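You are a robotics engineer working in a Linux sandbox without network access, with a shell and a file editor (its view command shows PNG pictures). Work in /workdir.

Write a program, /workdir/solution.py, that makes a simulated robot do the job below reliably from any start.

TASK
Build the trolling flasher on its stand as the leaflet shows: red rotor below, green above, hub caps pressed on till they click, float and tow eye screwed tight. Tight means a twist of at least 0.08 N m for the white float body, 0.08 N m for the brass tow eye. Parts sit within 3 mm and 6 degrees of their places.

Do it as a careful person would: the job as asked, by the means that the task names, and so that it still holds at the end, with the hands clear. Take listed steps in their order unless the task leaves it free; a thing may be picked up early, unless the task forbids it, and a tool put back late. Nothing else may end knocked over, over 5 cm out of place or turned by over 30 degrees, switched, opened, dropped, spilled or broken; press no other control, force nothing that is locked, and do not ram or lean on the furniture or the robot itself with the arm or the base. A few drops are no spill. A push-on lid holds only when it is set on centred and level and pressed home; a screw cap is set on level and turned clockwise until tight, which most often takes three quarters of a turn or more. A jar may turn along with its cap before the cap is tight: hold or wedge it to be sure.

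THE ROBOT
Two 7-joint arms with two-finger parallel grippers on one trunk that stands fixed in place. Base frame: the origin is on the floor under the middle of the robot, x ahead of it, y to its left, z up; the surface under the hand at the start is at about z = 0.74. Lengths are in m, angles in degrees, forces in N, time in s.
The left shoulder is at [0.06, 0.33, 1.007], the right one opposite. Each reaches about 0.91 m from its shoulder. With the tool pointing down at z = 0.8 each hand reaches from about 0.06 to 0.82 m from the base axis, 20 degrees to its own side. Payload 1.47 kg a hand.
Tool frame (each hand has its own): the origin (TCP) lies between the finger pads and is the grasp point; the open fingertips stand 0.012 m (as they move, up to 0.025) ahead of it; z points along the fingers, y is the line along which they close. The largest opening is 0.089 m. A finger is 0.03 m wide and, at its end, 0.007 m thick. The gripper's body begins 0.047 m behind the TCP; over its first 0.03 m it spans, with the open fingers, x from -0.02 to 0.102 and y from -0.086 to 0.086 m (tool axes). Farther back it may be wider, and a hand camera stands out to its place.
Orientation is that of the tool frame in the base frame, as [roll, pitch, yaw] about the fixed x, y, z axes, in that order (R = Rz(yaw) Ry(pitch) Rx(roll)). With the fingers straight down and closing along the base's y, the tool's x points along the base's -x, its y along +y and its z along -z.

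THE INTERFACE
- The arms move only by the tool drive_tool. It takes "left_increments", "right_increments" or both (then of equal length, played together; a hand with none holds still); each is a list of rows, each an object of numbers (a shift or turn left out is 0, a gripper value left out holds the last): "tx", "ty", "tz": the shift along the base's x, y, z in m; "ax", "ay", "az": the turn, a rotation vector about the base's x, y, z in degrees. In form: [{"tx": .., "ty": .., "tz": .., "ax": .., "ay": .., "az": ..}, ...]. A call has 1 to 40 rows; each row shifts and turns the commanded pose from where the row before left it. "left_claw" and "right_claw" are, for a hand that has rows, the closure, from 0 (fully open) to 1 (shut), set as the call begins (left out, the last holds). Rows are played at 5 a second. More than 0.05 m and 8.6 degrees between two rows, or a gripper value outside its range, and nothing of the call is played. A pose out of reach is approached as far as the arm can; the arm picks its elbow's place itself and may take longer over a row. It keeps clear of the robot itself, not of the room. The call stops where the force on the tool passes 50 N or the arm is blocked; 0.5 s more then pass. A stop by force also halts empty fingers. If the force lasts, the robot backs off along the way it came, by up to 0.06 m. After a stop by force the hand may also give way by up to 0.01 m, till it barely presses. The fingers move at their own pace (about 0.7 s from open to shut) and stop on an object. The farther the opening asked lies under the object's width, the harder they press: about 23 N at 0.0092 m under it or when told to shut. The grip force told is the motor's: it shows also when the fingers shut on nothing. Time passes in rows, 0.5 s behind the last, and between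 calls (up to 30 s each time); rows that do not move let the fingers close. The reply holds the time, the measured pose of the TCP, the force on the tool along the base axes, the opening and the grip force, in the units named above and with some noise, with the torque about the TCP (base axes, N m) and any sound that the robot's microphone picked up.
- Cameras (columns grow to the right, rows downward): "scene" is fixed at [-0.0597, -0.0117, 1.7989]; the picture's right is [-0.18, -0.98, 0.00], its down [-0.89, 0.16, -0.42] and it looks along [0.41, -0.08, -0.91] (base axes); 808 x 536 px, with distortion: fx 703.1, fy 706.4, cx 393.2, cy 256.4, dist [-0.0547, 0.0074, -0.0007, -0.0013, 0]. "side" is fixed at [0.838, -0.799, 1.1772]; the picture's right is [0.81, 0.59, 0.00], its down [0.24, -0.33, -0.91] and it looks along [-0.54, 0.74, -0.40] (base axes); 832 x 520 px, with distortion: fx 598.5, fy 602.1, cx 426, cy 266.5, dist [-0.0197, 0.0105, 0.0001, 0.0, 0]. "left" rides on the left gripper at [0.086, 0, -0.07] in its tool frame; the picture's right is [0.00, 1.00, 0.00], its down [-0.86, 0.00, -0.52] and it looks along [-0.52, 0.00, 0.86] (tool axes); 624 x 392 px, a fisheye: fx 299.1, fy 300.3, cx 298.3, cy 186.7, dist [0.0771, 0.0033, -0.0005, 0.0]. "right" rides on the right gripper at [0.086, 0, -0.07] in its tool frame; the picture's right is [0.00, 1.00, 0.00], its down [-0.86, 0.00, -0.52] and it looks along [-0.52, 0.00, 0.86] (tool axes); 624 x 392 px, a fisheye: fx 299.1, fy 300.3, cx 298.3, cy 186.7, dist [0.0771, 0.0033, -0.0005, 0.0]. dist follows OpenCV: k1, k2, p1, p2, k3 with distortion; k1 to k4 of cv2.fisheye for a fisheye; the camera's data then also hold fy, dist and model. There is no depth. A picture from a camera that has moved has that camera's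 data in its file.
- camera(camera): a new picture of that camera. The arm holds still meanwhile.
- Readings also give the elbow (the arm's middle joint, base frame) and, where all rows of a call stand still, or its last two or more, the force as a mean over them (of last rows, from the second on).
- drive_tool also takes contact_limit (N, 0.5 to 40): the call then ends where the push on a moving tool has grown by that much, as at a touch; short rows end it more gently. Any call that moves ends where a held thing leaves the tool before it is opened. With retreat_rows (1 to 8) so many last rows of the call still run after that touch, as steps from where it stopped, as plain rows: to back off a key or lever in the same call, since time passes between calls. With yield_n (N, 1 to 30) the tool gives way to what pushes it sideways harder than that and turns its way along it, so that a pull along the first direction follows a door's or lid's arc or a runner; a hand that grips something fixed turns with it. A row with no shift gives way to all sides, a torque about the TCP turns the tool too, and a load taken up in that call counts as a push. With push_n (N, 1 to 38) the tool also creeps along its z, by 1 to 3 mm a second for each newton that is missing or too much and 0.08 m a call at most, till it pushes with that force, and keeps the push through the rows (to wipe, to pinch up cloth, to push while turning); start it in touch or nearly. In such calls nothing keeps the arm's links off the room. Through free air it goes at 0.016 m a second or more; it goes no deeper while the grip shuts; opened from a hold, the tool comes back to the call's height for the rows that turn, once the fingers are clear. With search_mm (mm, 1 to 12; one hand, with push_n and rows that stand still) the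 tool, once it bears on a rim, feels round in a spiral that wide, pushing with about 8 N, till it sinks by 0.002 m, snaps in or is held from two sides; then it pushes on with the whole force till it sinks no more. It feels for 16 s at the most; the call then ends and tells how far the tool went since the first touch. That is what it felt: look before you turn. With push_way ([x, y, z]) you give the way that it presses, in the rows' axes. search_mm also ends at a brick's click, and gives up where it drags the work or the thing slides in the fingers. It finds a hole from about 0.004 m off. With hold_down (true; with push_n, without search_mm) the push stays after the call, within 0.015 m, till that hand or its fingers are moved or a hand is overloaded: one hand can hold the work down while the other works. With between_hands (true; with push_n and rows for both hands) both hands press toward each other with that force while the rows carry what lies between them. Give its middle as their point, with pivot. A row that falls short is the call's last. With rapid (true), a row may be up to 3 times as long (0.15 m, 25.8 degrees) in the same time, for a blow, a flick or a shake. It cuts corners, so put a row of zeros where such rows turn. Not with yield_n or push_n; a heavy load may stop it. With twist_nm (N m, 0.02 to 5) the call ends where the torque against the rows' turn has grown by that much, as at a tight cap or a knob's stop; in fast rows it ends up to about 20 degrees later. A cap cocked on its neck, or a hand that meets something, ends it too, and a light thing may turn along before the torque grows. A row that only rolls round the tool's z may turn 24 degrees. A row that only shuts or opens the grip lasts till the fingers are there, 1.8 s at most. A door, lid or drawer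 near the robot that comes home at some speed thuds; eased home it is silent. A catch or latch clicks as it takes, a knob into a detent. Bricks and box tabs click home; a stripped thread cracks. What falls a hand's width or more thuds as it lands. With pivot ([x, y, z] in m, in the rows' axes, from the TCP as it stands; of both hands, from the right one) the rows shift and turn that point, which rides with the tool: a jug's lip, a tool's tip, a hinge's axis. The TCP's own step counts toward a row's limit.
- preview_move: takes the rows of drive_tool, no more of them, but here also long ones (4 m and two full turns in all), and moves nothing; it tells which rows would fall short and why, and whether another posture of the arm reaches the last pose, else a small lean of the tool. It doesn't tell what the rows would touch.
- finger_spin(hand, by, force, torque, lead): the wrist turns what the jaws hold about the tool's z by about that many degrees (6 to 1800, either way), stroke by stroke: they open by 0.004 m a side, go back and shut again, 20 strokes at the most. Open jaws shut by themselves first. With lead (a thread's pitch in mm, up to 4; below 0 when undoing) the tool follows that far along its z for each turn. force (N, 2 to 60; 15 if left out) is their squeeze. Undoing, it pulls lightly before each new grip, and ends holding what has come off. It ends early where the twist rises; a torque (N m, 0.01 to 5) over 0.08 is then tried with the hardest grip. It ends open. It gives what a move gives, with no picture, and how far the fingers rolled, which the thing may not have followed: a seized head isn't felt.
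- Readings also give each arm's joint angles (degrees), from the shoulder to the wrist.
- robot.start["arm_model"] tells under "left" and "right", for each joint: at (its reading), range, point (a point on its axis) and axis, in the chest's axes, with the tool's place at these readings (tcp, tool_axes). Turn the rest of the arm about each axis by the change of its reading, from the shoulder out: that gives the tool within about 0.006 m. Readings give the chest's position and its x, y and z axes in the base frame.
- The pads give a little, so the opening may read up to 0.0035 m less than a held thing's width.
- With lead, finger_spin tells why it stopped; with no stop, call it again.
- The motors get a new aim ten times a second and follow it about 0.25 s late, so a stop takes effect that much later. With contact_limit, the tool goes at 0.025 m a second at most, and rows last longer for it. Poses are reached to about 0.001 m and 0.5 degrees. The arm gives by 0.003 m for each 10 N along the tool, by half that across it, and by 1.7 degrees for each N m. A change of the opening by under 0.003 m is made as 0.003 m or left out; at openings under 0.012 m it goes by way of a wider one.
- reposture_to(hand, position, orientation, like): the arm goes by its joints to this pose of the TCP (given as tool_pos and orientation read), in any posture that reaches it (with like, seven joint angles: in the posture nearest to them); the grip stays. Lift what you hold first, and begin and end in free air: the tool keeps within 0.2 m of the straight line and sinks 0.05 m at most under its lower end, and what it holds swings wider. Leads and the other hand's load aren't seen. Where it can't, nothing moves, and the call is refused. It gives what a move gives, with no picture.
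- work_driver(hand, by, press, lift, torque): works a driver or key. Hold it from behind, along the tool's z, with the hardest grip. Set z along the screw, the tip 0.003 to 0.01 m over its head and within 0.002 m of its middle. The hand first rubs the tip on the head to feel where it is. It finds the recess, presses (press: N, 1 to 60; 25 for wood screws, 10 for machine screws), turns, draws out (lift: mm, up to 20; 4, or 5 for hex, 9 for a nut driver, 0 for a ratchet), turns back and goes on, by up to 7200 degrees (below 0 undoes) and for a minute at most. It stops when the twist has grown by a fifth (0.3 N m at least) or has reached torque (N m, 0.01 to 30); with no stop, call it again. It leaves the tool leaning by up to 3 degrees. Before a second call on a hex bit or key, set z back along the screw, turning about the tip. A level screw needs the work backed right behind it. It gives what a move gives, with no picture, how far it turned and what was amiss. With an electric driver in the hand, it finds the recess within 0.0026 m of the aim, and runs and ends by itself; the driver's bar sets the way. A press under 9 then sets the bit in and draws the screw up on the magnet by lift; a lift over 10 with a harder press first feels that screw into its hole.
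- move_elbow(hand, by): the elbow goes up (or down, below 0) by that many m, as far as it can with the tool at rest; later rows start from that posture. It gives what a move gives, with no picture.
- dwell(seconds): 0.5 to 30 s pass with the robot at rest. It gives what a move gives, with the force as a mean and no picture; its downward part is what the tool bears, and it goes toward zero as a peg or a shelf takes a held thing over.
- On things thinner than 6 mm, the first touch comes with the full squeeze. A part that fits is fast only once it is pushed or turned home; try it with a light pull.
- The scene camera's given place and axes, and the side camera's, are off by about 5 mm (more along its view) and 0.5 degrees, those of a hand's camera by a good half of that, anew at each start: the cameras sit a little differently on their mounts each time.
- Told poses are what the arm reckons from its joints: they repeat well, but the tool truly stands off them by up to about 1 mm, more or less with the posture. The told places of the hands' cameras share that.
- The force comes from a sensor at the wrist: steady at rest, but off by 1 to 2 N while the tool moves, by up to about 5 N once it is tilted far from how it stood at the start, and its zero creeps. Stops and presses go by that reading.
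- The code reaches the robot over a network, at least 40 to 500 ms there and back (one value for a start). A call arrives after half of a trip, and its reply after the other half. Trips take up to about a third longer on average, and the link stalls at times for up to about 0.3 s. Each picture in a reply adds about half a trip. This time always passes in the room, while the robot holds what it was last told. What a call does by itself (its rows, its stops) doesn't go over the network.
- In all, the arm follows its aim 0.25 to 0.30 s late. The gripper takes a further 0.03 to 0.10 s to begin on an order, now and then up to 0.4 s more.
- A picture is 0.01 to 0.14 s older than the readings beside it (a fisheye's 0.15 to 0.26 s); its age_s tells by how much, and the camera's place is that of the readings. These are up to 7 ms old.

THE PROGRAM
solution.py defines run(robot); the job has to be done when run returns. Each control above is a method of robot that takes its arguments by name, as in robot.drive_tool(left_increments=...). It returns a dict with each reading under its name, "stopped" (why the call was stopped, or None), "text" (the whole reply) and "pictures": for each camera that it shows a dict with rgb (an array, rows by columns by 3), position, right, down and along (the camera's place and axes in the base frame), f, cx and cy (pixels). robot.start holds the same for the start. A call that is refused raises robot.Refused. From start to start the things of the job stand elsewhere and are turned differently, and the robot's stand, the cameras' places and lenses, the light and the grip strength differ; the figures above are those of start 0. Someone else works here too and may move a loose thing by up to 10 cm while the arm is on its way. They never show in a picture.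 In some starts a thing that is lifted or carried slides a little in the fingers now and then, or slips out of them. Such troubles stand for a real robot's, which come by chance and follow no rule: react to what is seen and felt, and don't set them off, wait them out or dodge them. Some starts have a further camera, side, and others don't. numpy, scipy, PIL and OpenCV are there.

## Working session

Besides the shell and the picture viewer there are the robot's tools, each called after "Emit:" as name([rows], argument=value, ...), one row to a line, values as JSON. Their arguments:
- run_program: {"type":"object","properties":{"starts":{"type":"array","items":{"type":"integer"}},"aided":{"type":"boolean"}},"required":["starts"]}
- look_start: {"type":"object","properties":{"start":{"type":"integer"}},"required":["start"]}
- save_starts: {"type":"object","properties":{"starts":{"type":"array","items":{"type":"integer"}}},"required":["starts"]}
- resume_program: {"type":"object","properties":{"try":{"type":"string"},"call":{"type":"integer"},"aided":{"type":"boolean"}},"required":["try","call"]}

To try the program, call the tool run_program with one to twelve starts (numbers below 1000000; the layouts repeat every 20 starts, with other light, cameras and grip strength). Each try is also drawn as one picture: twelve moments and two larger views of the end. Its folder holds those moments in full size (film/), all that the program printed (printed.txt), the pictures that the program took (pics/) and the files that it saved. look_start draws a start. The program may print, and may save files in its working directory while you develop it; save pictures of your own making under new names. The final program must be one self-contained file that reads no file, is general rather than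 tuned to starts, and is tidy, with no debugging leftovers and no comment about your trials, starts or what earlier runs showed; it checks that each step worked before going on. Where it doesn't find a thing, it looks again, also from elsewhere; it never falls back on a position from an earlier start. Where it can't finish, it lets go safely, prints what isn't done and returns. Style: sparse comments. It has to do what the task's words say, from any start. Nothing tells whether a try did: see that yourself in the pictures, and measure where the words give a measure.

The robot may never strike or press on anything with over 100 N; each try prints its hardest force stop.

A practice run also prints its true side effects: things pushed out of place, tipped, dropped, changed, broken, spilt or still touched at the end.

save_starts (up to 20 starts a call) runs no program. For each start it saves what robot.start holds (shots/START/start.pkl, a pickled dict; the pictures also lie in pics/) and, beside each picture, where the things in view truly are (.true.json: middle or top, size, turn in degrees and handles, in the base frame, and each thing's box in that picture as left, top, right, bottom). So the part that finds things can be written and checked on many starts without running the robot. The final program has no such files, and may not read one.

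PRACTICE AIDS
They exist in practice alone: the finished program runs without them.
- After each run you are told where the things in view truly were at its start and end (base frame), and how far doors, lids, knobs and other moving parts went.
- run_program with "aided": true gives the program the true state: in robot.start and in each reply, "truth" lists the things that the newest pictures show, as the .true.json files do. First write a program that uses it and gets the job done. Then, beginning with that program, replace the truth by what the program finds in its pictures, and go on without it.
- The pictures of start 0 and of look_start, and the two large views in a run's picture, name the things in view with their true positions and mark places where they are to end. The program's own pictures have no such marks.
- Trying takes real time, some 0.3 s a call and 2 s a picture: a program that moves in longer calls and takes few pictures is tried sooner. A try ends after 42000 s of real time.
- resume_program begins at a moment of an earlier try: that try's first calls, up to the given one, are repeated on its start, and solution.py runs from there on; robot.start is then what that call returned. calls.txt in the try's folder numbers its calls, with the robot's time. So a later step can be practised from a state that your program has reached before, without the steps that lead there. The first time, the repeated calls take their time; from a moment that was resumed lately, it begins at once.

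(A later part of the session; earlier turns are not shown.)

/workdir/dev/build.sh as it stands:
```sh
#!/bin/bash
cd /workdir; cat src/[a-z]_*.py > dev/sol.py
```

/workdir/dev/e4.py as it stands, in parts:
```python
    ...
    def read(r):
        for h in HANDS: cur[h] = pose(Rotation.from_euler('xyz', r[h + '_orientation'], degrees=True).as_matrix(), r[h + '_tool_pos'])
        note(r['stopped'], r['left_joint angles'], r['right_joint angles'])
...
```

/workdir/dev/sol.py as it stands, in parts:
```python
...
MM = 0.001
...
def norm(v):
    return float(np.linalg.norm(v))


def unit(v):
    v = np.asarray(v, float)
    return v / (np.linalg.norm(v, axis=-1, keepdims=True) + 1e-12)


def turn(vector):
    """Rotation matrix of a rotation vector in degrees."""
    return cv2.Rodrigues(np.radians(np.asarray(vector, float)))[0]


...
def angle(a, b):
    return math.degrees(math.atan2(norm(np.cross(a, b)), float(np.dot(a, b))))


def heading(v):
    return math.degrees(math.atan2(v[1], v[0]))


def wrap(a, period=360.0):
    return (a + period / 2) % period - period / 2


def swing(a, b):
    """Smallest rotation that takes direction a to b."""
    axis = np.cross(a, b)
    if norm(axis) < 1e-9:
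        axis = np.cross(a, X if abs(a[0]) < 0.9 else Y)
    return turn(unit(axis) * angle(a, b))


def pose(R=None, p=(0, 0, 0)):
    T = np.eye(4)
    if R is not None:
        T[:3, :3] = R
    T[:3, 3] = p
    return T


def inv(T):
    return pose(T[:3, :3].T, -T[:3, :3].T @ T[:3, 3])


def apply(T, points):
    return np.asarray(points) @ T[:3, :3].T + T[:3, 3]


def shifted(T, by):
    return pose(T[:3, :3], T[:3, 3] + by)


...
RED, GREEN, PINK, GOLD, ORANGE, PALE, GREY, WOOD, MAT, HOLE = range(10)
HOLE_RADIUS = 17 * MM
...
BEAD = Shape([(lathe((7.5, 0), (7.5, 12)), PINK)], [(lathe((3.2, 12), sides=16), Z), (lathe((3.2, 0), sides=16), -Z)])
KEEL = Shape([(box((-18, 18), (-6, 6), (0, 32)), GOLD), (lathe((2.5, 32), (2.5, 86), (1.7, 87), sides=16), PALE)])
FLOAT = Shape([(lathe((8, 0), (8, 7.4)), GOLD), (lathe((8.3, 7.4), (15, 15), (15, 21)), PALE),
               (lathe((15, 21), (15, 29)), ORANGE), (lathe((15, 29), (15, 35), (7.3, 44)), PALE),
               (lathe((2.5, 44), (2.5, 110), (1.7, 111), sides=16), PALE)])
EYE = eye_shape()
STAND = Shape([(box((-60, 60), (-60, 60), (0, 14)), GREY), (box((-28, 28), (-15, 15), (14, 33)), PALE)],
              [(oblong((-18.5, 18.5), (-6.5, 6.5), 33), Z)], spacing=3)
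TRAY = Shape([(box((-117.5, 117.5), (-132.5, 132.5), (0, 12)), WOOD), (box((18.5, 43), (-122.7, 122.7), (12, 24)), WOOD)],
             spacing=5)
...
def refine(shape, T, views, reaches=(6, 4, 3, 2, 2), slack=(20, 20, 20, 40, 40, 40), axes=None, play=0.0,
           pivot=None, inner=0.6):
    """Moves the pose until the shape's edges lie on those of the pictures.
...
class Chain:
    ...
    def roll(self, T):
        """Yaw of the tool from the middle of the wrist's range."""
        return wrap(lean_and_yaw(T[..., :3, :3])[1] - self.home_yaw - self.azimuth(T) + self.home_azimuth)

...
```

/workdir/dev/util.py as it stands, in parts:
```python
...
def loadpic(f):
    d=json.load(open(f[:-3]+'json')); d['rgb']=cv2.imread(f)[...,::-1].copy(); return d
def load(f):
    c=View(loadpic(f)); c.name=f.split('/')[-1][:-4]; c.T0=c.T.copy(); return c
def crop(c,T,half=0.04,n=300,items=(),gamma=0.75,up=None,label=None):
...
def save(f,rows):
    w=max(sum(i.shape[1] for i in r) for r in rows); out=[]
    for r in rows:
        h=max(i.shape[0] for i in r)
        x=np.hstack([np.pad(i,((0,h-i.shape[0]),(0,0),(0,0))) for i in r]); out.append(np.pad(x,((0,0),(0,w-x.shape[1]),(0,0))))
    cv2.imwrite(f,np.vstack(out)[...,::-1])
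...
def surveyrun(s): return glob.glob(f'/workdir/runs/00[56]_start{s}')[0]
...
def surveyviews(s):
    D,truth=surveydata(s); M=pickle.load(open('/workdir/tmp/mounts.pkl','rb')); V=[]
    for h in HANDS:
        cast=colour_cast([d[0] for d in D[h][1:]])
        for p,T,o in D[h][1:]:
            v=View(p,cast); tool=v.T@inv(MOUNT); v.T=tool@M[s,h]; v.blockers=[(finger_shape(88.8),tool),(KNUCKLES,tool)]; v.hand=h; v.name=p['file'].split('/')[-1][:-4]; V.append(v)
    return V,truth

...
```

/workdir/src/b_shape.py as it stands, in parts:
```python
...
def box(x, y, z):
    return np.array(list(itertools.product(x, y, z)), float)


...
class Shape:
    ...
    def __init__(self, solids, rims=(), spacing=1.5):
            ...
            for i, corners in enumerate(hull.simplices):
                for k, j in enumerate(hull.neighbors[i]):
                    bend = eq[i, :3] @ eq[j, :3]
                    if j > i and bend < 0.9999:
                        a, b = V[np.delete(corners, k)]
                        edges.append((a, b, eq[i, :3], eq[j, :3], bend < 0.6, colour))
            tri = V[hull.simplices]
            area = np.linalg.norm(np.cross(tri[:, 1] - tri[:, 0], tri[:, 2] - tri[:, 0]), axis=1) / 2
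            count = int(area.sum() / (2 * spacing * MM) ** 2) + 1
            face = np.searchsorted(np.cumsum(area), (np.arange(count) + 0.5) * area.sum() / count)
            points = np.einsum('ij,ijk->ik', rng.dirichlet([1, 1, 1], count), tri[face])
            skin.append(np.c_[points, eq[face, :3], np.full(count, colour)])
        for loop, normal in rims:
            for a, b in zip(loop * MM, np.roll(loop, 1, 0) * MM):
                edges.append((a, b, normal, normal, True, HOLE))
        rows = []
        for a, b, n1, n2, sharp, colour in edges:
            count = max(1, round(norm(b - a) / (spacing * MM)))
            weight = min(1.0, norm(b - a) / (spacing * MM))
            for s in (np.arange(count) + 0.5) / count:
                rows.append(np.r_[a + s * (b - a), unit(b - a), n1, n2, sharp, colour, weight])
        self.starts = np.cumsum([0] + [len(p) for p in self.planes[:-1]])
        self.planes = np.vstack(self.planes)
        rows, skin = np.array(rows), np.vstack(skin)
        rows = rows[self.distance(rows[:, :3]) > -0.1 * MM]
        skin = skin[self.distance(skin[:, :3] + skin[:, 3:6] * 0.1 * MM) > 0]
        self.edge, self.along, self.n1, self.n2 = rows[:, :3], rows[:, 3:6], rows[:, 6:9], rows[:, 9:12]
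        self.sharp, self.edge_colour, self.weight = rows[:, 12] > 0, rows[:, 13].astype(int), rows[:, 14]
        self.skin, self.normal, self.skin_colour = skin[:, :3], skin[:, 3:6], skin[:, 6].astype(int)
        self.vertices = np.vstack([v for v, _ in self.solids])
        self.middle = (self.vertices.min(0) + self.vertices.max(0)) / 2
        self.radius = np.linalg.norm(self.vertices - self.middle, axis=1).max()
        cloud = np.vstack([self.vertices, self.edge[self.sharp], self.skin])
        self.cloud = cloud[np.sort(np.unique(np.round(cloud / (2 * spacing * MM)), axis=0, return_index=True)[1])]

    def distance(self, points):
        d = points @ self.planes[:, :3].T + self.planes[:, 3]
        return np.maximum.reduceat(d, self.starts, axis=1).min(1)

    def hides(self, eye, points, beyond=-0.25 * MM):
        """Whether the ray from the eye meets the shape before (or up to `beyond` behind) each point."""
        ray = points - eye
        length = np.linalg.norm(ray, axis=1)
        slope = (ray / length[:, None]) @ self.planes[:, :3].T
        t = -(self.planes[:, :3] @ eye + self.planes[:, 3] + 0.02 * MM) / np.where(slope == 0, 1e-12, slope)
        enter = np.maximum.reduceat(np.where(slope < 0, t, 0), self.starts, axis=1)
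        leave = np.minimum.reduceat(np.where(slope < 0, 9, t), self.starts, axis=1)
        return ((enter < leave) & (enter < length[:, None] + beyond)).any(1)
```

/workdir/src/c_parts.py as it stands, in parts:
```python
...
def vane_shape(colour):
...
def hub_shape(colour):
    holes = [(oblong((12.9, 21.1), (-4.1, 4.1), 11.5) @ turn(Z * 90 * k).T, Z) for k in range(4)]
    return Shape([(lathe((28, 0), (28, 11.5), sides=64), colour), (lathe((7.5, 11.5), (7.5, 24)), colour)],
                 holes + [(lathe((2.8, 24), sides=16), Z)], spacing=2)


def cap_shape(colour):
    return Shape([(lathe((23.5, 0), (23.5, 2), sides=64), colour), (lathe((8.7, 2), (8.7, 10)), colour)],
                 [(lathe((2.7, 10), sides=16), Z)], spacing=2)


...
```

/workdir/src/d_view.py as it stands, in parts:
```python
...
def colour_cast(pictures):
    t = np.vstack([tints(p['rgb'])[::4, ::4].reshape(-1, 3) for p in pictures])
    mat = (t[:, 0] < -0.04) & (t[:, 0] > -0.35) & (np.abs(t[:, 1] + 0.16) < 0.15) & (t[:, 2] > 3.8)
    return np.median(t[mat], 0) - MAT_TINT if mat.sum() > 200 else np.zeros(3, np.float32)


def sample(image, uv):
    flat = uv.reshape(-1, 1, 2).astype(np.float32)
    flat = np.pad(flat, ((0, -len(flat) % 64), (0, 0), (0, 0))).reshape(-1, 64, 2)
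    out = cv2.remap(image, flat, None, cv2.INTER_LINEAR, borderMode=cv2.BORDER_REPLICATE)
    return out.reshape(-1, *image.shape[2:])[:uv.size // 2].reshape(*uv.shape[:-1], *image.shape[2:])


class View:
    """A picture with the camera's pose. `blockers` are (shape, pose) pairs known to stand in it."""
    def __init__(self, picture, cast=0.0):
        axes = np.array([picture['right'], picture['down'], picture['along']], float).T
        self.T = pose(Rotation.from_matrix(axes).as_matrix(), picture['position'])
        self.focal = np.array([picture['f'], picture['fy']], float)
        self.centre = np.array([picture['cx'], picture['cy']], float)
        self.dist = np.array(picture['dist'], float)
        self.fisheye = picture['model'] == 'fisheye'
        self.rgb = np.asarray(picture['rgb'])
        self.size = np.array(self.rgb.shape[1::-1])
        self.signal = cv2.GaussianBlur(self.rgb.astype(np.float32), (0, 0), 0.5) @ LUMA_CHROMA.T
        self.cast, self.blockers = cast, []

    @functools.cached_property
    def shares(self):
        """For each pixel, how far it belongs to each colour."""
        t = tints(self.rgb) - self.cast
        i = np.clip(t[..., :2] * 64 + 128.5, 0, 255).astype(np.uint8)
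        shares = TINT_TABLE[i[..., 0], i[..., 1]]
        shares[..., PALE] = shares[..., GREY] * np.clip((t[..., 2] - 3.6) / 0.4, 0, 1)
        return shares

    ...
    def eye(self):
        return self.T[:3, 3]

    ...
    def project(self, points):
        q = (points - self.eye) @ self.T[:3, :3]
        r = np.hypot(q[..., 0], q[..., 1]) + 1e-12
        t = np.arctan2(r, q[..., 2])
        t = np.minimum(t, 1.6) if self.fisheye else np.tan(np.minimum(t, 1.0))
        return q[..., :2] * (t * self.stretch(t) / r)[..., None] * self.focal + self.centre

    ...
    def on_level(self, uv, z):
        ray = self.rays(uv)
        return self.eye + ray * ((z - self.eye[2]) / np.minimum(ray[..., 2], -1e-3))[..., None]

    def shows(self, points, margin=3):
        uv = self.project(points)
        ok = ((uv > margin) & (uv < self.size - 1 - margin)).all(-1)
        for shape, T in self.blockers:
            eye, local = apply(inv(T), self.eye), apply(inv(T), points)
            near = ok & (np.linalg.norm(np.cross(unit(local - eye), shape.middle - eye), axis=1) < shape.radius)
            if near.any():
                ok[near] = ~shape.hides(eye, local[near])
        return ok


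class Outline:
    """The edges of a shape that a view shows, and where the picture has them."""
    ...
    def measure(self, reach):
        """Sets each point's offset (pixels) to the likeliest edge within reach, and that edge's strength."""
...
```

View /workdir/tmp/a.png

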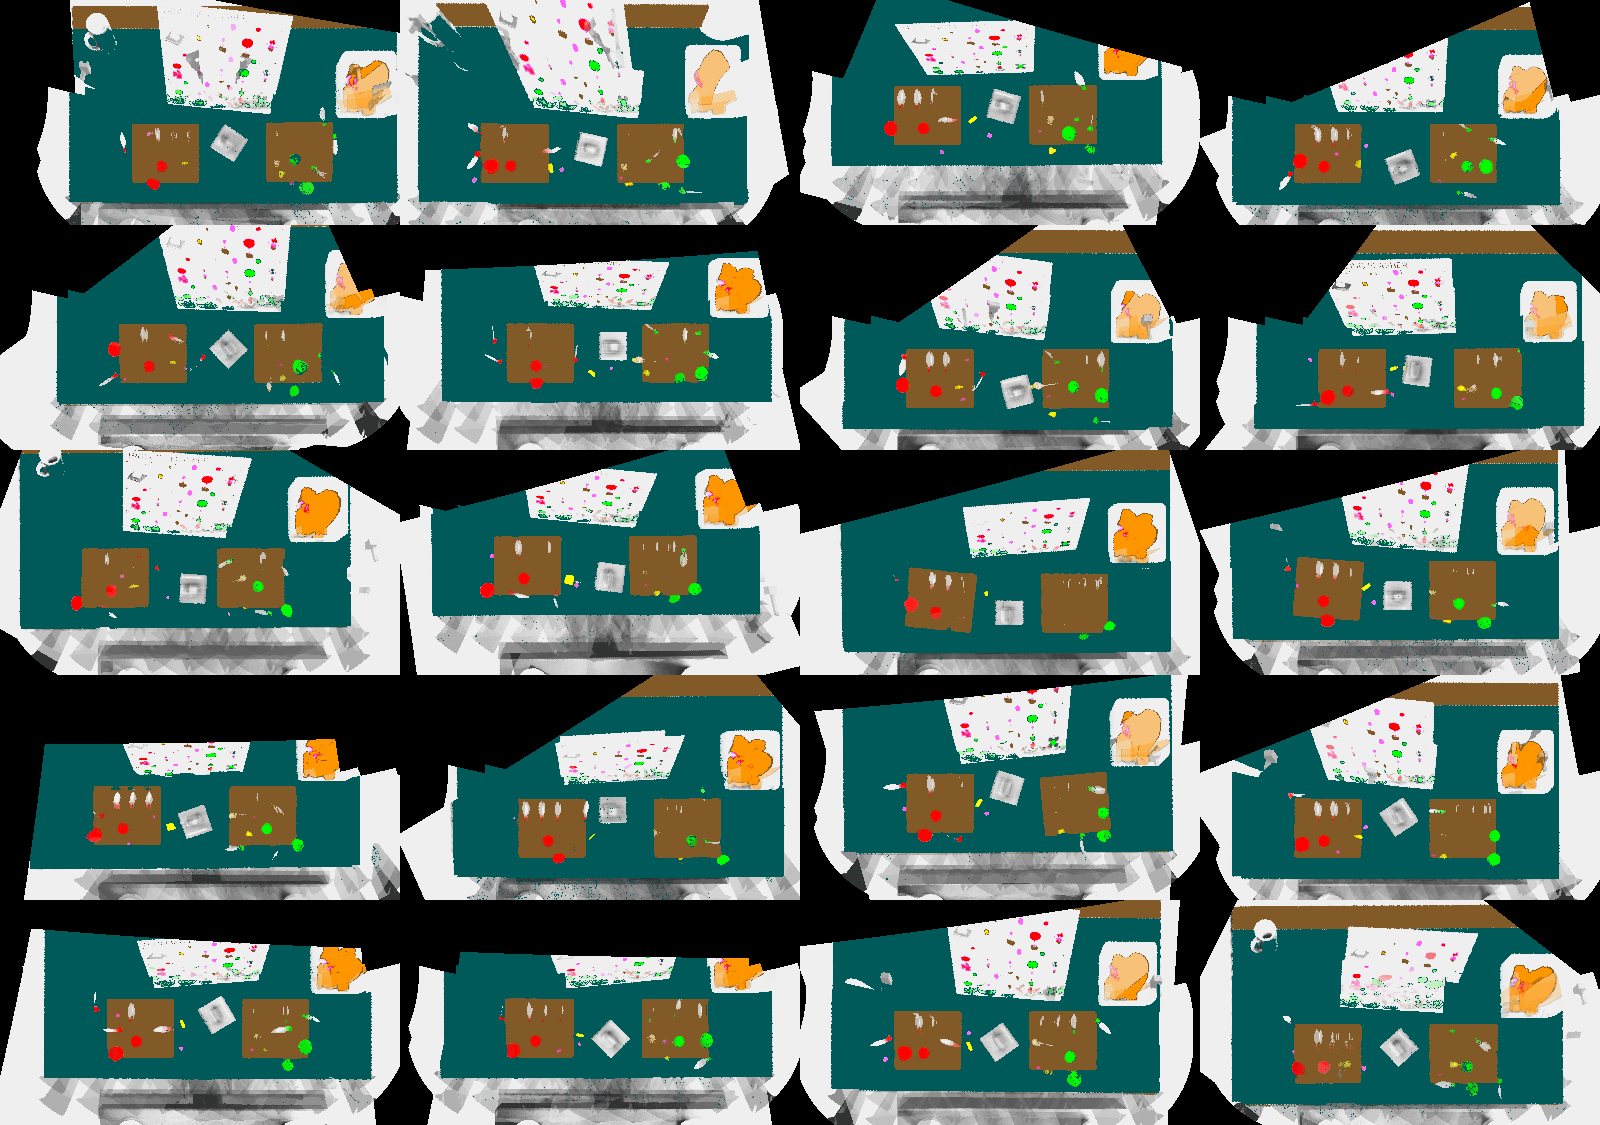

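```bash
cd /workdir; python - <<'EOF'
s=open('src/b_shape.py').read()
s=s.replace('''            count = int(area.sum() / (2 * spacing * MM) ** 2) + 1
''','''            count = int(area.sum() / (2 * spacing * MM) ** 2) + 20
''').replace("skin.append(np.c_[points, eq[face, :3], np.full(count, colour)])","skin.append(np.c_[points, eq[face, :3], np.full((count, 2), (colour, area.sum() / count))])")
s=s.replace("""        self.skin, self.normal, self.skin_colour = skin[:, :3], skin[:, 3:6], skin[:, 6].astype(int)
""","""        self.skin, self.spacing = skin, spacing
        self.colours = np.array([colour for _, colour in solids])
""").replace("self.edge[self.sharp], self.skin])","self.edge[self.sharp], skin[:, :3]])")
i=s.index("    def hides(")
s=s[:i]+'''    def depths(self, eye, rays):
        """How far each ray from the eye runs before it meets each solid."""
        slope = rays @ self.planes[:, :3].T
        t = -(self.planes[:, :3] @ eye + self.planes[:, 3] + 0.02 * MM) / np.where(slope == 0, 1e-12, slope)
        enter = np.maximum.reduceat(np.where(slope < 0, t, 0), self.starts, axis=1)
        leave = np.minimum.reduceat(np.where(slope < 0, 9, t), self.starts, axis=1)
        return np.where(enter < leave, enter, np.inf)

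    def hides(self, eye, points, beyond=-0.25 * MM):
        """Whether the ray from the eye meets the shape before (or up to `beyond` behind) each point."""
        return self.depths(eye, unit(points - eye)).min(1) < np.linalg.norm(points - eye, axis=1) + beyond


'''
open('src/b_shape.py','w').write(s)
s=open('src/d_view.py').read()
s=s.replace("""        self.cast, self.blockers = cast, []
""","""        self.cast, self.blockers = cast, []
        self.claimed = np.zeros((*self.rgb.shape[:2], HOLE + 1), bool)
""").replace("""                ok[near] = ~shape.hides(eye, local[near])
        return ok
""","""                ok[near] = ~shape.hides(eye, local[near], -sunk)
        return ok

    def cover(self, shape, T, samples=1500):
        \"\"\"Pixels that the shape covers, its colour there, and the area (square mm) that each stands for.\"\"\"
        uv = self.project(apply(T, shape.vertices))
        size = norm(apply(T, shape.middle) - self.eye) / self.focal[0]
        step = max(1, round(shape.radius / size / math.sqrt(samples)))
        low, high = np.maximum(uv.min(0) - 2, 0) // step * step, np.minimum(uv.max(0) + 3, self.size)
        uv = np.mgrid[int(low[0]):max(int(high[0]), int(low[0])):step, int(low[1]):max(int(high[1]), int(low[1])):step]
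        uv = uv.reshape(2, -1).T
        rays = self.rays(uv)
        depths = shape.depths(apply(inv(T), self.eye), rays @ T[:3, :3])
        i = np.flatnonzero(np.isfinite(depths.min(1)))
        i = i[self.shows(self.eye + rays[i] * depths[i].min(1)[:, None])]
        return uv[i], shape.colours[depths[i].argmin(1)], (step * size / MM) ** 2

    def agreement(self, uv, colours):
        u, v = np.clip(uv[..., 0], 0, self.size[0] - 1), np.clip(uv[..., 1], 0, self.size[1] - 1)
        return np.where(self.claimed[v, u, colours] | (u != uv[..., 0]) | (v != uv[..., 1]), 0,
                        2 * self.shares[v, u, colours] - 1)

    def claim(self, shape, T):
        \"\"\"Marks the shape's pixels as explained.\"\"\"
        for vertices, colour in shape.solids:
            points = apply(T, vertices)
            if ((points - self.eye) @ self.T[:3, 2]).min() > 0.01:
                mask = np.zeros(self.rgb.shape[:2], np.uint8)
                hull = cv2.convexHull(self.project(points).round().astype(np.int32))
                cv2.polylines(cv2.fillConvexPoly(mask, hull, 1), [hull], True, 1, 4)
                for c in {PINK: (PINK, RED), GREY: (GREY, PALE), ORANGE: (ORANGE, GOLD)}.get(colour, (colour,)):
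                    self.claimed[..., c] |= mask > 0
""").replace("def shows(self, points, margin=3):","def shows(self, points, margin=3, sunk=0.8 * MM):")
open('src/d_view.py','w').write(s)
EOF
cat > src/f_find.py <<'EOF'
# ----------------------------------------------------------- finding parts

TABLE = 0.74


def orientations(axes, spins, period=360, along=Z):
    """Rotations that point `along` all round the sphere, each with several turns about it."""
    k = np.arange(axes)
    tilt, azimuth = np.arccos(1 - 2 * k / (axes - 1)), k * 2.39996
    spin = Rotation.from_rotvec(np.outer(np.arange(spins) * period / spins, Z), degrees=True).as_matrix()
    R = Rotation.from_euler('yz', np.c_[tilt, azimuth]).as_matrix()[:, None] @ spin
    return R.reshape(-1, 3, 3) @ (np.eye(3) if along is Z else swing(along, Z))


class Kind:
    """A sort of part. `core` (mm) is the middle of its thickest piece, which has the colour `colour`."""

    def __init__(self, name, shape, colour, core, girth, turns, spin):
        self.name, self.shape, self.colour = name, shape, colour
        self.core, self.girth, self.turns, self.spin = np.array(core) * MM, girth, turns, spin
        rng, probes = np.random.default_rng(0), []
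        for c in set(shape.colours):
            skin = shape.skin[shape.skin[:, 6] == c]
            probes.append(skin[rng.permutation(len(skin))[:44]])
            probes[-1][:, 7] *= skin[:, 7].sum() / probes[-1][:, 7].sum() / MM ** 2 * (0.5 if c == PALE else 1)
        self.probes = np.vstack(probes)


class Thing:
    def __init__(self, kind, T, merit=0.0):
        self.kind, self.shape, self.T, self.merit = kind, kind.shape, T, merit

    @property
    def core(self):
        return apply(self.T, self.kind.core)


VANE_TURNS, DISC_TURNS = orientations(260, 12, along=X), orientations(60, 1)
KINDS = {kind.name: kind for kind in [
    Kind('keel', KEEL, GOLD, (0, 0, 16), (4, 20), orientations(150, 8, 180), 180),
    Kind('bead', BEAD, PINK, (0, 0, 6), (3, 10), DISC_TURNS, 0),
    Kind('float', FLOAT, PALE, (0, 0, 25), (8, 20), orientations(500, 1), 0),
    Kind('eye', EYE, GOLD, (0, 0, 17), (2.8, 16), orientations(80, 6, 180), 180),
    *[kind for name, colour in (('red', RED), ('green', GREEN)) for kind in (
        Kind(name + ' hub', hub_shape(colour), colour, (0, 0, 7), (7, 34), DISC_TURNS, 90),
        Kind(name + ' cap', cap_shape(colour), colour, (0, 0, 2), (7, 28), DISC_TURNS, 0),
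        Kind(name + ' vane', vane_shape(colour), colour, (1.5, 0, 4), (3, 13), VANE_TURNS, 360))]]}


def judge(shape, T, views, offsets=None):
    """How well the pictures bear a pose out: a merit, and the shares of its colours and of its edges that are there."""
    merit, sums = 0.0, np.full(4, 1e-6)
    for k, view in enumerate(views):
        S = T if offsets is None else shifted(T, offsets[k])
        uv, colours, area = view.cover(shape, S)
        weight = area * np.where(colours == PALE, 0.5, 1)
        agree = view.agreement(uv, colours) @ weight
        line = Outline(view, shape, S)
        found = length = 0
        if len(line.uv) > 3:
            line.measure(2)
            weights = line.weight * shape.spacing * np.where(line.outer | (line.colour == HOLE), 1, 0.5)
            found, length = (line.strength * np.exp(-(line.offset / 0.9) ** 2)) @ weights, weights.sum()
        merit += agree + 3 * (found - 0.4 * length)
        sums += [agree, weight.sum(), found, length]
    return merit / len(views), (1 + sums[0] / sums[1]) / 2, sums[2] / sums[3]


def rough_merit(kind, R, core, views):
    """Colour agreement for many poses at once, given by rotation and place of the core."""
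    points = core[:, None] + (kind.probes[:, :3] - kind.core) @ R.transpose(0, 2, 1)
    normals = kind.probes[:, 3:6] @ R.transpose(0, 2, 1)
    merit = 0
    for view in views:
        facing = np.maximum(normals @ unit(view.eye - core.mean(0)), 0)
        agree = view.agreement((view.project(points) + 0.5).astype(int), kind.probes[:, 6].astype(int))
        merit = merit + (agree * facing) @ kind.probes[:, 7]
    return merit / len(views) - 60 * np.maximum(0, TABLE - points[..., 2].min(1) - 2 * MM) / MM


def guesses(kind, core, views, count=6):
    """Distinct poses near a place that the colours speak for, best first."""
    rng = np.random.default_rng(0)
    lowest = ((kind.shape.vertices - kind.core) @ kind.turns[:, 2].T).min(0) + core[2]
    R = kind.turns[lowest > min(TABLE - 0.015, np.quantile(lowest, 0.8))]
    merit = rough_merit(kind, R, np.tile(core, (len(R), 1)), views)
    found = []
    while len(found) < count and merit.max() > -1e9:
        best = R[merit.argmax()]
        alike = R[:, :, 2] @ best[:, 2] > 0.85
        if kind.spin > 90:
            side = R[:, :, 0] @ best[:, 0]
            alike &= (np.abs(side) if kind.spin == 180 else side) > 0.85
        merit[alike] = -np.inf
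        place = core
        for size in (1, 1, 0.7, 0.5, 0.3, 0.2):
            steps = rng.normal(size=(40, 6)) * size * (np.arange(40) > 0)[:, None]
            tried = Rotation.from_rotvec(steps[:, :3] * 8, degrees=True).as_matrix() @ best
            places = place + steps[:, 3:] * 2.5 * MM
            value = rough_merit(kind, tried, places, views)
            best, place = tried[value.argmax()], places[value.argmax()]
        found.append((value.max(), pose(best, place - best @ kind.core)))
    return sorted(found, key=lambda f: -f[0])


def best_spin(kind, T, views):
    """A hub's turn about its axis: where its four holes are darkest."""
    spins = np.arange(0, 90, 3.0)
    a = np.radians(spins[:, None] + 90 * np.arange(4)).ravel()
    up = (views[0].eye - T[:3, 3]) @ T[:3, 2] > 0
    points = apply(T, np.c_[HOLE_RADIUS * np.cos(a), HOLE_RADIUS * np.sin(a), np.full(len(a), 0.0115 * up)])
    light = 0
    for view in views:
        seen = view.shows(points) & ~kind.shape.hides(apply(inv(T), view.eye), apply(inv(T), points))
        value = np.log(sample(view.signal, view.project(points))[:, 0] + 8)
        if seen.any():
            light = light + np.where(seen, value - value[seen].mean(), 0)
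    light = np.broadcast_to(light, len(a)).reshape(-1, 4).sum(1)
    return T @ pose(turn(Z * spins[sum(np.roll(light, k) for k in range(-3, 4)).argmin()]))


def identify(kinds, core, views, known=None):
    """The kind and pose that explain the pictures best near a place."""
    rough = [(value, kind, T) for kind in kinds for value, T in guesses(kind, core, views)]
    rough = sorted(rough, key=lambda r: -r[0])
    rough = [(kind, T) for value, kind, T in rough[:6] if value >= rough[0][0] - 0.35 * abs(rough[0][0])]
    best = None
    for kind, T in rough + ([(known.kind, known.T)] if known else []):
        T = refine(kind.shape, T, views, (4, 3, 2), (5, 5, 5, 20, 20, 20), play=0.7)[0]
        if kind.spin == 90:
            T = best_spin(kind, T, views)
        T, offsets = refine(kind.shape, T, views, (2.5, 2, 2), (5, 5, 5, 20, 20, 20), play=0.7)
        merit, colours, edges = judge(kind.shape, T, views, offsets)
        merit -= 60 * max(0, TABLE - apply(T, kind.shape.vertices)[:, 2].min() - 2 * MM) / MM
        if colours > 0.7 and edges > 0.3 and (best is None or merit > best.merit):
            best = Thing(kind, T, merit)
    return best


def views_of(point, views, count=5):
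    seeing = [v for v in views if v.shows(point[None], 10)[0]]
    return sorted(seeing, key=lambda v: norm(v.eye - point))[:count]


def patches(colour, views, allowed):
    """Middles and half widths (mm) of the unexplained patches of a colour, widest first."""
    depth = []
    for view in views:
        share = view.shares[..., colour] + (view.shares[..., ORANGE] if colour == PALE else 0)
        mask = cv2.morphologyEx(((share > 0.5) & ~view.claimed[..., colour]).astype(np.uint8), cv2.MORPH_CLOSE,
                                np.ones((3, 3)))
        depth.append(cv2.GaussianBlur(cv2.distanceTransform(mask, cv2.DIST_L2, 5), (0, 0), 1))

    def width(points):
        widths = np.full((len(views), len(points)), np.nan)
        for view, d, row in zip(views, depth, widths):
            far = np.linalg.norm(points - view.eye, axis=1)
            if far.min() < 0.45:
                seen = view.shows(points, 6) & (far < 0.45)
                row[seen] = (sample(d, view.project(points)) * far / view.focal[0] / MM)[seen]
        count = np.isfinite(widths).sum(0)
        return np.where(count > 1, (np.nansum(np.sqrt(widths), 0) / np.maximum(count, 1)) ** 2, 0)

    found = []
    for view, d in zip(views, depth):
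        v, u = np.nonzero((d == cv2.dilate(d, np.ones((15, 15)))) & (d > (6 if colour == PALE else 2)))
        rough = view.on_level(np.c_[u, v], TABLE + 0.015)
        for k in np.flatnonzero(allowed(rough) & (np.linalg.norm(rough - view.eye, axis=1) < 0.42)):
            if any(norm(np.cross(p - view.eye, unit(rough[k] - view.eye))) < (w + 3) * MM for p, w in found):
                continue
            points = view.on_level(np.c_[u, v][k], TABLE + np.arange(3, 60, 3) * MM)
            points = points[width(points).argmax()] + 2 * MM * box(*[range(-2, 3)] * 3)
            widths = width(points)
            if widths.max() > 2.8 and allowed(points[widths.argmax()][None])[0]:
                found.append((points[widths.argmax()], widths.max()))
    return sorted(found, key=lambda f: -f[1])


def find_things(kinds, views, allowed):
    things = []
    for colour in (RED, GREEN, PINK, PALE, GOLD):
        tried = []
        while any(kind.colour == colour for kind in kinds):
            before = len(things)
            for core, width in patches(colour, views, allowed):
                fitting = [k for k in kinds if k.colour == colour and k.girth[0] < width < k.girth[1]]
                near = views_of(core, views)
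                taken = any(t.shape.distance(apply(inv(t.T), core[None]))[0] < 2 * MM for t in things)
                if not fitting or len(near) < 2 or taken or any(norm(core - p) < 5 * MM for p in tried):
                    continue
                tried.append(core)
                thing = identify(fitting, core, near)
                if thing and thing.merit > 60:
                    things.append(thing)
                    for view in views:
                        view.claim(thing.shape, thing.T)
            if len(things) == before:
                break
    return things


EOF
cat > src/g_room.py <<'EOF'
# ---------------------------------------------------------------- the room

class Ground:
    """The table seen from above, as several pictures show it together."""

    CELL, CORNER, SIZE = 0.004, np.array([0.1, -0.8]), (225, 425)

    def __init__(self, views):
        self.xy = np.moveaxis(np.indices(self.SIZE), 0, -1) * self.CELL + self.CORNER
        points = np.dstack([self.xy, np.full(self.SIZE, TABLE + 0.008)]).reshape(-1, 3)
        seen = np.zeros((len(points), 3), np.float32)
        for view in views:
            uv = view.project(points).round().astype(int)
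            ok = ((uv >= 0) & (uv < view.size)).all(1)
            if view.fisheye:
                ok &= np.linalg.norm(points - view.eye, axis=1) < 0.55
            seen[ok] += view.shares[uv[ok, 1], uv[ok, 0]][:, [MAT, WOOD, GREY]]
        mat, wood, grey = np.moveaxis(seen.reshape(*self.SIZE, 3), -1, 0)
        self.wood = (wood > 0.5) & (wood > mat)
        self.mat = (mat > 0.5) & (mat > 0.15 * grey) & ~self.wood
        self.grey = (grey > 0.5) & ~self.mat & ~self.wood

    def cells(self, points):
        i = np.clip(((points[..., :2] - self.CORNER) / self.CELL + 0.5).astype(int), 0, np.array(self.SIZE) - 1)
        return i[..., 0], i[..., 1]

    def local(self, T):
        return np.moveaxis((self.xy - T[:2, 3]) @ T[:2, :2], -1, 0)

    def match(self, inside, outside, x, y, yaws):
        """Best pose of a rectangle that is filled with one thing and bordered by another, and how well it fits."""
        half = int((math.hypot(max(np.abs(x)), y) + 0.03) / self.CELL)
        grid = np.moveaxis(np.mgrid[-half:half + 1, -half:half + 1], 0, -1) * self.CELL
        best = (-1, None)
        for yaw in yaws:
            a, b = np.moveaxis(grid @ turn(Z * yaw)[:2, :2], -1, 0)
            out = np.maximum(np.maximum(x[0] - a, a - x[1]), np.abs(b) - y)
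            fit = 0
            for image, kernel in ((inside, (out < 0) & (out > -0.04)), (outside, (out > 0) & (out < 0.02) & (a < x[2]))):
                fit = fit + cv2.filter2D(image.astype(np.float32), -1, kernel / kernel.sum() / 2,
                                         borderType=cv2.BORDER_CONSTANT)
            i = np.unravel_index(fit.argmax(), fit.shape)
            if fit[i] > best[0]:
                best = (fit[i], pose(turn(Z * yaw), [*self.xy[i], TABLE]))
        return best

    def trays(self):
        found, wood = [], self.wood.copy()
        for _ in range(2):
            fit, T = self.match(wood, self.mat, (-0.1175, 0.1175, 1), 0.1325, range(-42, 43, 6))
            a, b = self.local(T)
            wood[(np.abs(a) < 0.14) & (np.abs(b) < 0.15)] = False
            if fit > 0.55:
                found.append(T)
        return sorted(found, key=lambda T: -T[1, 3])

    def stand(self):
        fit, T = self.match(self.grey, self.mat | self.wood, (-0.06, 0.06, 1), 0.06, range(0, 90, 6))
        return T if fit > 0.7 else None

    def heights(self):
        """Height map of the tall things round the work: leaflet, bin and wall."""
        clear = cv2.morphologyEx((self.mat | self.wood).astype(np.uint8), cv2.MORPH_OPEN, np.ones((4, 4)))
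        clear = cv2.morphologyEx(clear, cv2.MORPH_CLOSE, np.ones((38, 38)), borderValue=0)
        middle = np.median(self.xy[self.wood & (self.xy[..., 0] < 0.75)][:, 0])
        height = np.where((cv2.dilate(1 - clear, np.ones((7, 7))) > 0) & (self.xy[..., 0] > middle), 0.12, 0)
        fit, leaflet = self.match(self.grey & (self.xy[..., 0] > middle), self.mat, (0, 0.06, 0.02), 0.21,
                                  range(-24, 25, 2))
        a, b = self.local(leaflet)
        zone = (a > -0.03) & (a < 0.3) & (np.abs(b) < 0.26)
        height[zone] = np.where(np.abs(b) < 0.225, np.clip((a + 0.006) * 1.73, 0, 0.29), 0)[zone]
        left = self.xy[0, np.flatnonzero(clear.sum(0) > 10).max(), 1]
        height[self.xy[..., 1] > left + 0.01] = 2
        clear[(a > -0.005) & (np.abs(b) < 0.225)] = 0
        return TABLE + height, clear > 0


def fit_flat(shape, T, views, turns):
    """Fits a thing that stands on the table, trying each of the turns that its outline leaves open."""
    near = views_of(apply(T, shape.middle), views, 6)
    fits = [refine(shape, T @ pose(turn(Z * a)), near, (6, 4, 3, 2), (8, 8, 0.7, 0.2, 0.2, 8), play=0.7) for a in turns]
    return max(((judge(shape, T, near, offsets), T) for T, offsets in fits), key=lambda f: f[0][2])


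EOF
dev/build.sh; cat > tmp/d1.py <<'EOF'
import sys; sys.path.insert(0,'dev')
from util import *
NAME={'red rotor hub':'red hub','green rotor hub':'green hub','red hub cap':'red cap','red leaf vane':'red vane','green leaf vane':'green vane','pink spacer bead':'bead','yellow keel weight':'keel'}
WANT={'keel':1,'bead':3,'float':1,'eye':1,'red hub':1,'green hub':1,'red cap':1,'green cap':1,'red vane':4,'green vane':4}
for s in map(int,sys.argv[1:]):
    V,truth=surveyviews(s); t0=time.process_time()
    p=loadpic(sorted(glob.glob(surveyrun(s)+'/pics/*scene.png'))[-1]); G=Ground(V+[View(p,colour_cast([p]))])
    trays=[fit_flat(TRAY,T,V,(0,180)) for T in G.trays()]; st=fit_flat(STAND,G.stand(),V,(0,90)); H,clear=G.heights()
    ts=[t for t in truth if t['name']=='rigging stand'][0]
    msg=f"{s} trays {[(round(heading(T[:3,0])),round(j[2],2)) for j,T in trays]} stand {wrap(heading(st[1][:3,0])-ts['yaw'],180):.1f} {st[0][2]:.2f}"
    for v in V:
        v.blockers+=[(TRAY,T) for _,T in trays]+[(STAND,st[1])]; v.claim(STAND,st[1])
    t1=time.process_time()
    things=find_things(list(KINDS.values()),V,lambda p:clear[G.cells(p)])
    print(msg,f'{t1-t0:.1f}s {time.process_time()-t1:.1f}s',{k:sum(t.kind.name==k for t in things)-n for k,n in WANT.items() if sum(t.kind.name==k for t in things)!=n})
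    for t in truth:
        if t['name'] not in NAME: continue
        c=[x for x in things if x.kind.name==NAME[t['name']]]
        if not c: continue
        x=min(c,key=lambda x:norm(apply(x.T,x.shape.middle)-t['centre'])); e=(apply(x.T,x.shape.middle)-t['centre'])/MM; tl=angle(x.T[:3,2],Z); d=tl-t['tilt']
        if x.kind.name=='bead': d=min(abs(d),abs(180-tl-t['tilt']))
        dy=wrap(heading(x.T[:3,0])-t['yaw'],x.kind.spin) if x.kind.spin and (t['tilt']<10 or x.kind.spin==360) else 0
        if norm(e)>3.5 or abs(d)>6 or abs(dy)>5: print('   BAD',x.kind.name,t['centre'],e,round(tl),t['tilt'],round(dy),round(x.merit))
    pickle.dump((H,clear,[T for _,T in trays],st[1],[(t.kind.name,t.T,t.merit) for t in things]),open(f'tmp/world{s}.pkl','wb'))
EOF
export OMP_NUM_THREADS=1 OPENBLAS_NUM_THREADS=1; (python tmp/d1.py 0 1 2 > tmp/o1 2>&1 & python tmp/d1.py 3 4 5 > tmp/o2 2>&1; wait); cat tmp/o1 tmp/o2
```

```text
0 trays [(0, np.float64(0.79)), (0, np.float64(0.79))] stand 0.2 0.57 2.1s 9.1s {}
   BAD bead [0.315, 0.073, 0.758] [-1.32 -1.19 -0.27] 60 0 0 144
   BAD bead [0.267, -0.313, 0.746] [-1.18 -1.39 -0.86] 9 0 0 252
   BAD red vane [0.457, 0.221, 0.766] [-0.96  0.13  7.39] 180 0 0 1262
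   BAD red vane [0.457, 0.159, 0.766] [-0.97 -0.01  7.17] 180 0 0 1205
   BAD red vane [0.457, 0.097, 0.766] [-0.92  0.04  7.26] 179 0 0 1161
   BAD red cap [0.34, 0.204, 0.757] [-0.8   0.31 -8.3 ] 178 0 0 1824
1 trays [(0, np.float64(0.81)), (0, np.float64(0.74))] stand -0.3 0.52 1.9s 8.8s {}
   BAD bead [0.282, 0.552, 0.746] [0.31 1.76 1.02] 162 0 0 305
   BAD bead [0.325, 0.205, 0.746] [-1.6 -0.1 -1.3] 8 0 0 261
   BAD bead [0.294, -0.033, 0.758] [-2.2  -0.18  0.86] 24 0 0 197
   BAD red vane [0.484, 0.547, 0.752] [1.65 2.64 7.17] 161 20 -1 1070
   BAD red vane [0.456, 0.421, 0.766] [0.87 0.12 7.54] 180 0 0 1148
   BAD red vane [0.359, 0.56, 0.75] [-3.86 -5.21  2.99] 107 74 0 1241
   BAD red vane [0.403, 0.246, 0.752] [-0.56 -2.32  6.03] 160 20 0 1191
   BAD red cap [0.34, 0.404, 0.757] [-0.44  0.7  -8.42] 178 0 0 1767
2 trays [(0, np.float64(0.75)), (0, np.float64(0.76))] stand -0.0 0.57 1.9s 7.8s {}
   BAD bead [0.393, 0.284, 0.746] [ 0.5  -0.01  0.22] 8 180 0 315
   BAD bead [0.458, 0.093, 0.746] [ 1.52  0.9  -0.7 ] 174 0 0 284
   BAD bead [0.476, -0.104, 0.758] [ 0.86  1.33 -0.13] 12 0 0 199
   BAD red vane [0.606, 0.433, 0.766] [0.27 1.75 6.54] 179 0 0 1262
   BAD red vane [0.606, 0.371, 0.766] [0.59 1.37 7.01] 179 0 0 1058
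   BAD red vane [0.606, 0.309, 0.766] [1.16 1.2  7.35] 179 0 0 1195
   BAD red vane [0.522, 0.258, 0.77] [0.08 0.19 7.12] 170 10 0 1055
   BAD green vane [0.674, -0.263, 0.752] [2.84 2.69 2.37] 17 20 2 738
   BAD red cap [0.49, 0.354, 0.757] [-0.05  1.02 -9.85] 179 0 0 2028
3 trays [(0, np.float64(0.78)), (0, np.float64(0.78))] stand 0.0 0.57 1.8s 8.7s {}
   BAD bead [0.388, 0.303, 0.758] [-0.55 -1.12 -0.21] 18 0 0 181
   BAD bead [0.421, 0.189, 0.746] [-0.31 -0.77 -1.  ] 8 0 0 286
   BAD bead [0.285, -0.103, 0.758] [-1.46 -0.16  1.73] 160 0 0 202
   BAD red vane [0.456, 0.371, 0.766] [0.4  0.61 6.55] 179 0 0 1224
   BAD red vane [0.456, 0.309, 0.766] [0.37 0.25 7.12] 179 0 0 1128
   BAD red vane [0.456, 0.247, 0.766] [0.41 0.05 7.5 ] 180 0 0 1035
   BAD green vane [0.224, -0.215, 0.75] [ 5.72 -1.61 -1.98] 59 119 0 768
   BAD red cap [0.34, 0.354, 0.757] [-0.98  0.72 -9.11] 179 0 0 1934
4 trays [(0, np.float64(0.81)), (0, np.float64(0.81))] stand 0.5 0.60 1.8s 8.4s {}
   BAD keel [0.46, 0.16, 0.797] [0.53 1.29 0.52] 9 0 1 415
   BAD bead [0.39, 0.35, 0.758] [-2.08  2.03  0.39] 70 0 0 191
   BAD bead [0.432, 0.113, 0.758] [-1.8  -0.26 -0.72] 10 0 0 237
   BAD bead [0.448, -0.264, 0.758] [-1.02  0.07 -0.01] 9 0 0 189
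   BAD red vane [0.538, 0.14, 0.764] [ 4.07 -4.91  0.52] 97 84 -1 776
   BAD red vane [0.556, 0.271, 0.766] [-0.37 -0.33  7.26] 179 0 0 1146
   BAD red vane [0.385, 0.423, 0.75] [-5.53 -4.44  3.41] 107 74 0 874
   BAD green hub [0.437, -0.339, 0.764] [1.74 1.52 0.35] 14 0 5 2233
   BAD red cap [0.44, 0.254, 0.757] [-1.33  0.47 -8.53] 178 0 0 1765
5 trays [(0, np.float64(0.81)), (0, np.float64(0.75))] stand -0.0 0.59 1.8s 8.5s {}
   BAD bead [0.426, 0.003, 0.746] [-0.69 -0.25 -1.08] 169 0 0 265
   BAD bead [0.467, -0.213, 0.758] [-0.15 -1.87 -0.87] 21 0 0 175
   BAD red vane [0.556, 0.321, 0.766] [ 0.9  -0.82  7.51] 179 0 0 1042
   BAD red vane [0.494, 0.139, 0.75] [1.53 6.71 2.77] 107 74 0 943
   BAD red cap [0.44, 0.304, 0.757] [-0.35 -0.35 -8.68] 179 0 0 1950
```

```bash
cd /workdir; cat >> dev/util.py <<'EOF'
def surveyworld(s):
    V,truth=surveyviews(s); H,clear,trays,st,things=pickle.load(open(f'/workdir/tmp/world{s}.pkl','rb'))
    for v in V: v.blockers+=[(TRAY,T) for T in trays]+[(STAND,st)]
    return V,truth,trays,st,[Thing(KINDS[n],T,m) for n,T,m in things]
EOF
cat > tmp/d2.py <<'EOF'
import sys; sys.path.insert(0,'dev')
from util import *
rows=[]
for s,name,c in ((0,'red vane',[0.457,0.159,0.766]),(0,'red cap',[0.34,0.204,0.757]),(0,'bead',[0.315,0.073,0.758]),(4,'green hub',[0.437,-0.339,0.764])):
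    V,truth,trays,st,things=surveyworld(s); k=KINDS[name]; t=[t for t in truth if t['centre']==c][0]
    x=min([x for x in things if x.kind is k],key=lambda x:norm(apply(x.T,k.shape.middle)-c)); near=views_of(x.core,V)
    R=turn(Z*t['yaw']); T0=pose(R,c-R@k.shape.middle); row=[]
    for T in (T0,x.T):
        T,off=refine(k.shape,T,near,(2.5,2,2),(5,5,5,20,20,20),play=0.7); print(name,np.array(judge(k.shape,T,near,off)),round(angle(T[:3,2],Z)),rough_merit(k,T[None,:3,:3],apply(T,k.core)[None],near))
        row+=[crop(v,apply(T,k.core),0.03 if name!='bead' else 0.014,255,[(k.shape,shifted(T,o))]) for v,o in list(zip(near,off))[:3]]
    rows.append(row); print([(round(v),round(angle(T[:3,2],Z))) for v,T in guesses(k,x.core,near)])
save('tmp/a.png',rows)
EOF
python tmp/d2.py
```

```text
red vane [1288.89    0.97    0.82] 0 [592.4]
red vane [1204.02    0.96    0.74] 180 [1005.55]
[(1070, 177), (1062, 179), (960, 163), (952, 160), (815, 133), (636, 15)]
red cap [1813.17    0.99    0.84] 1 [1531.74]
red cap [1822.66    0.99    0.91] 178 [1673.53]
[(1829, 159), (1811, 152), (1809, 161), (1654, 29), (1645, 14), (1629, 19)]
bead [199.74   0.74   0.65] 8 [116.15]
bead [144.42   0.71   0.53] 60 [158.05]
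[(201, 53), (196, 51), (192, 120), (189, 23), (183, 38), (181, 125)]
green hub [2672.35    0.93    0.85] 0 [2028.16]
green hub [2232.04    0.91    0.5 ] 14 [1898.2]
[(2476, 17), (2414, 22), (2308, 12), (2237, 30), (2227, 6), (1998, 166)]
```

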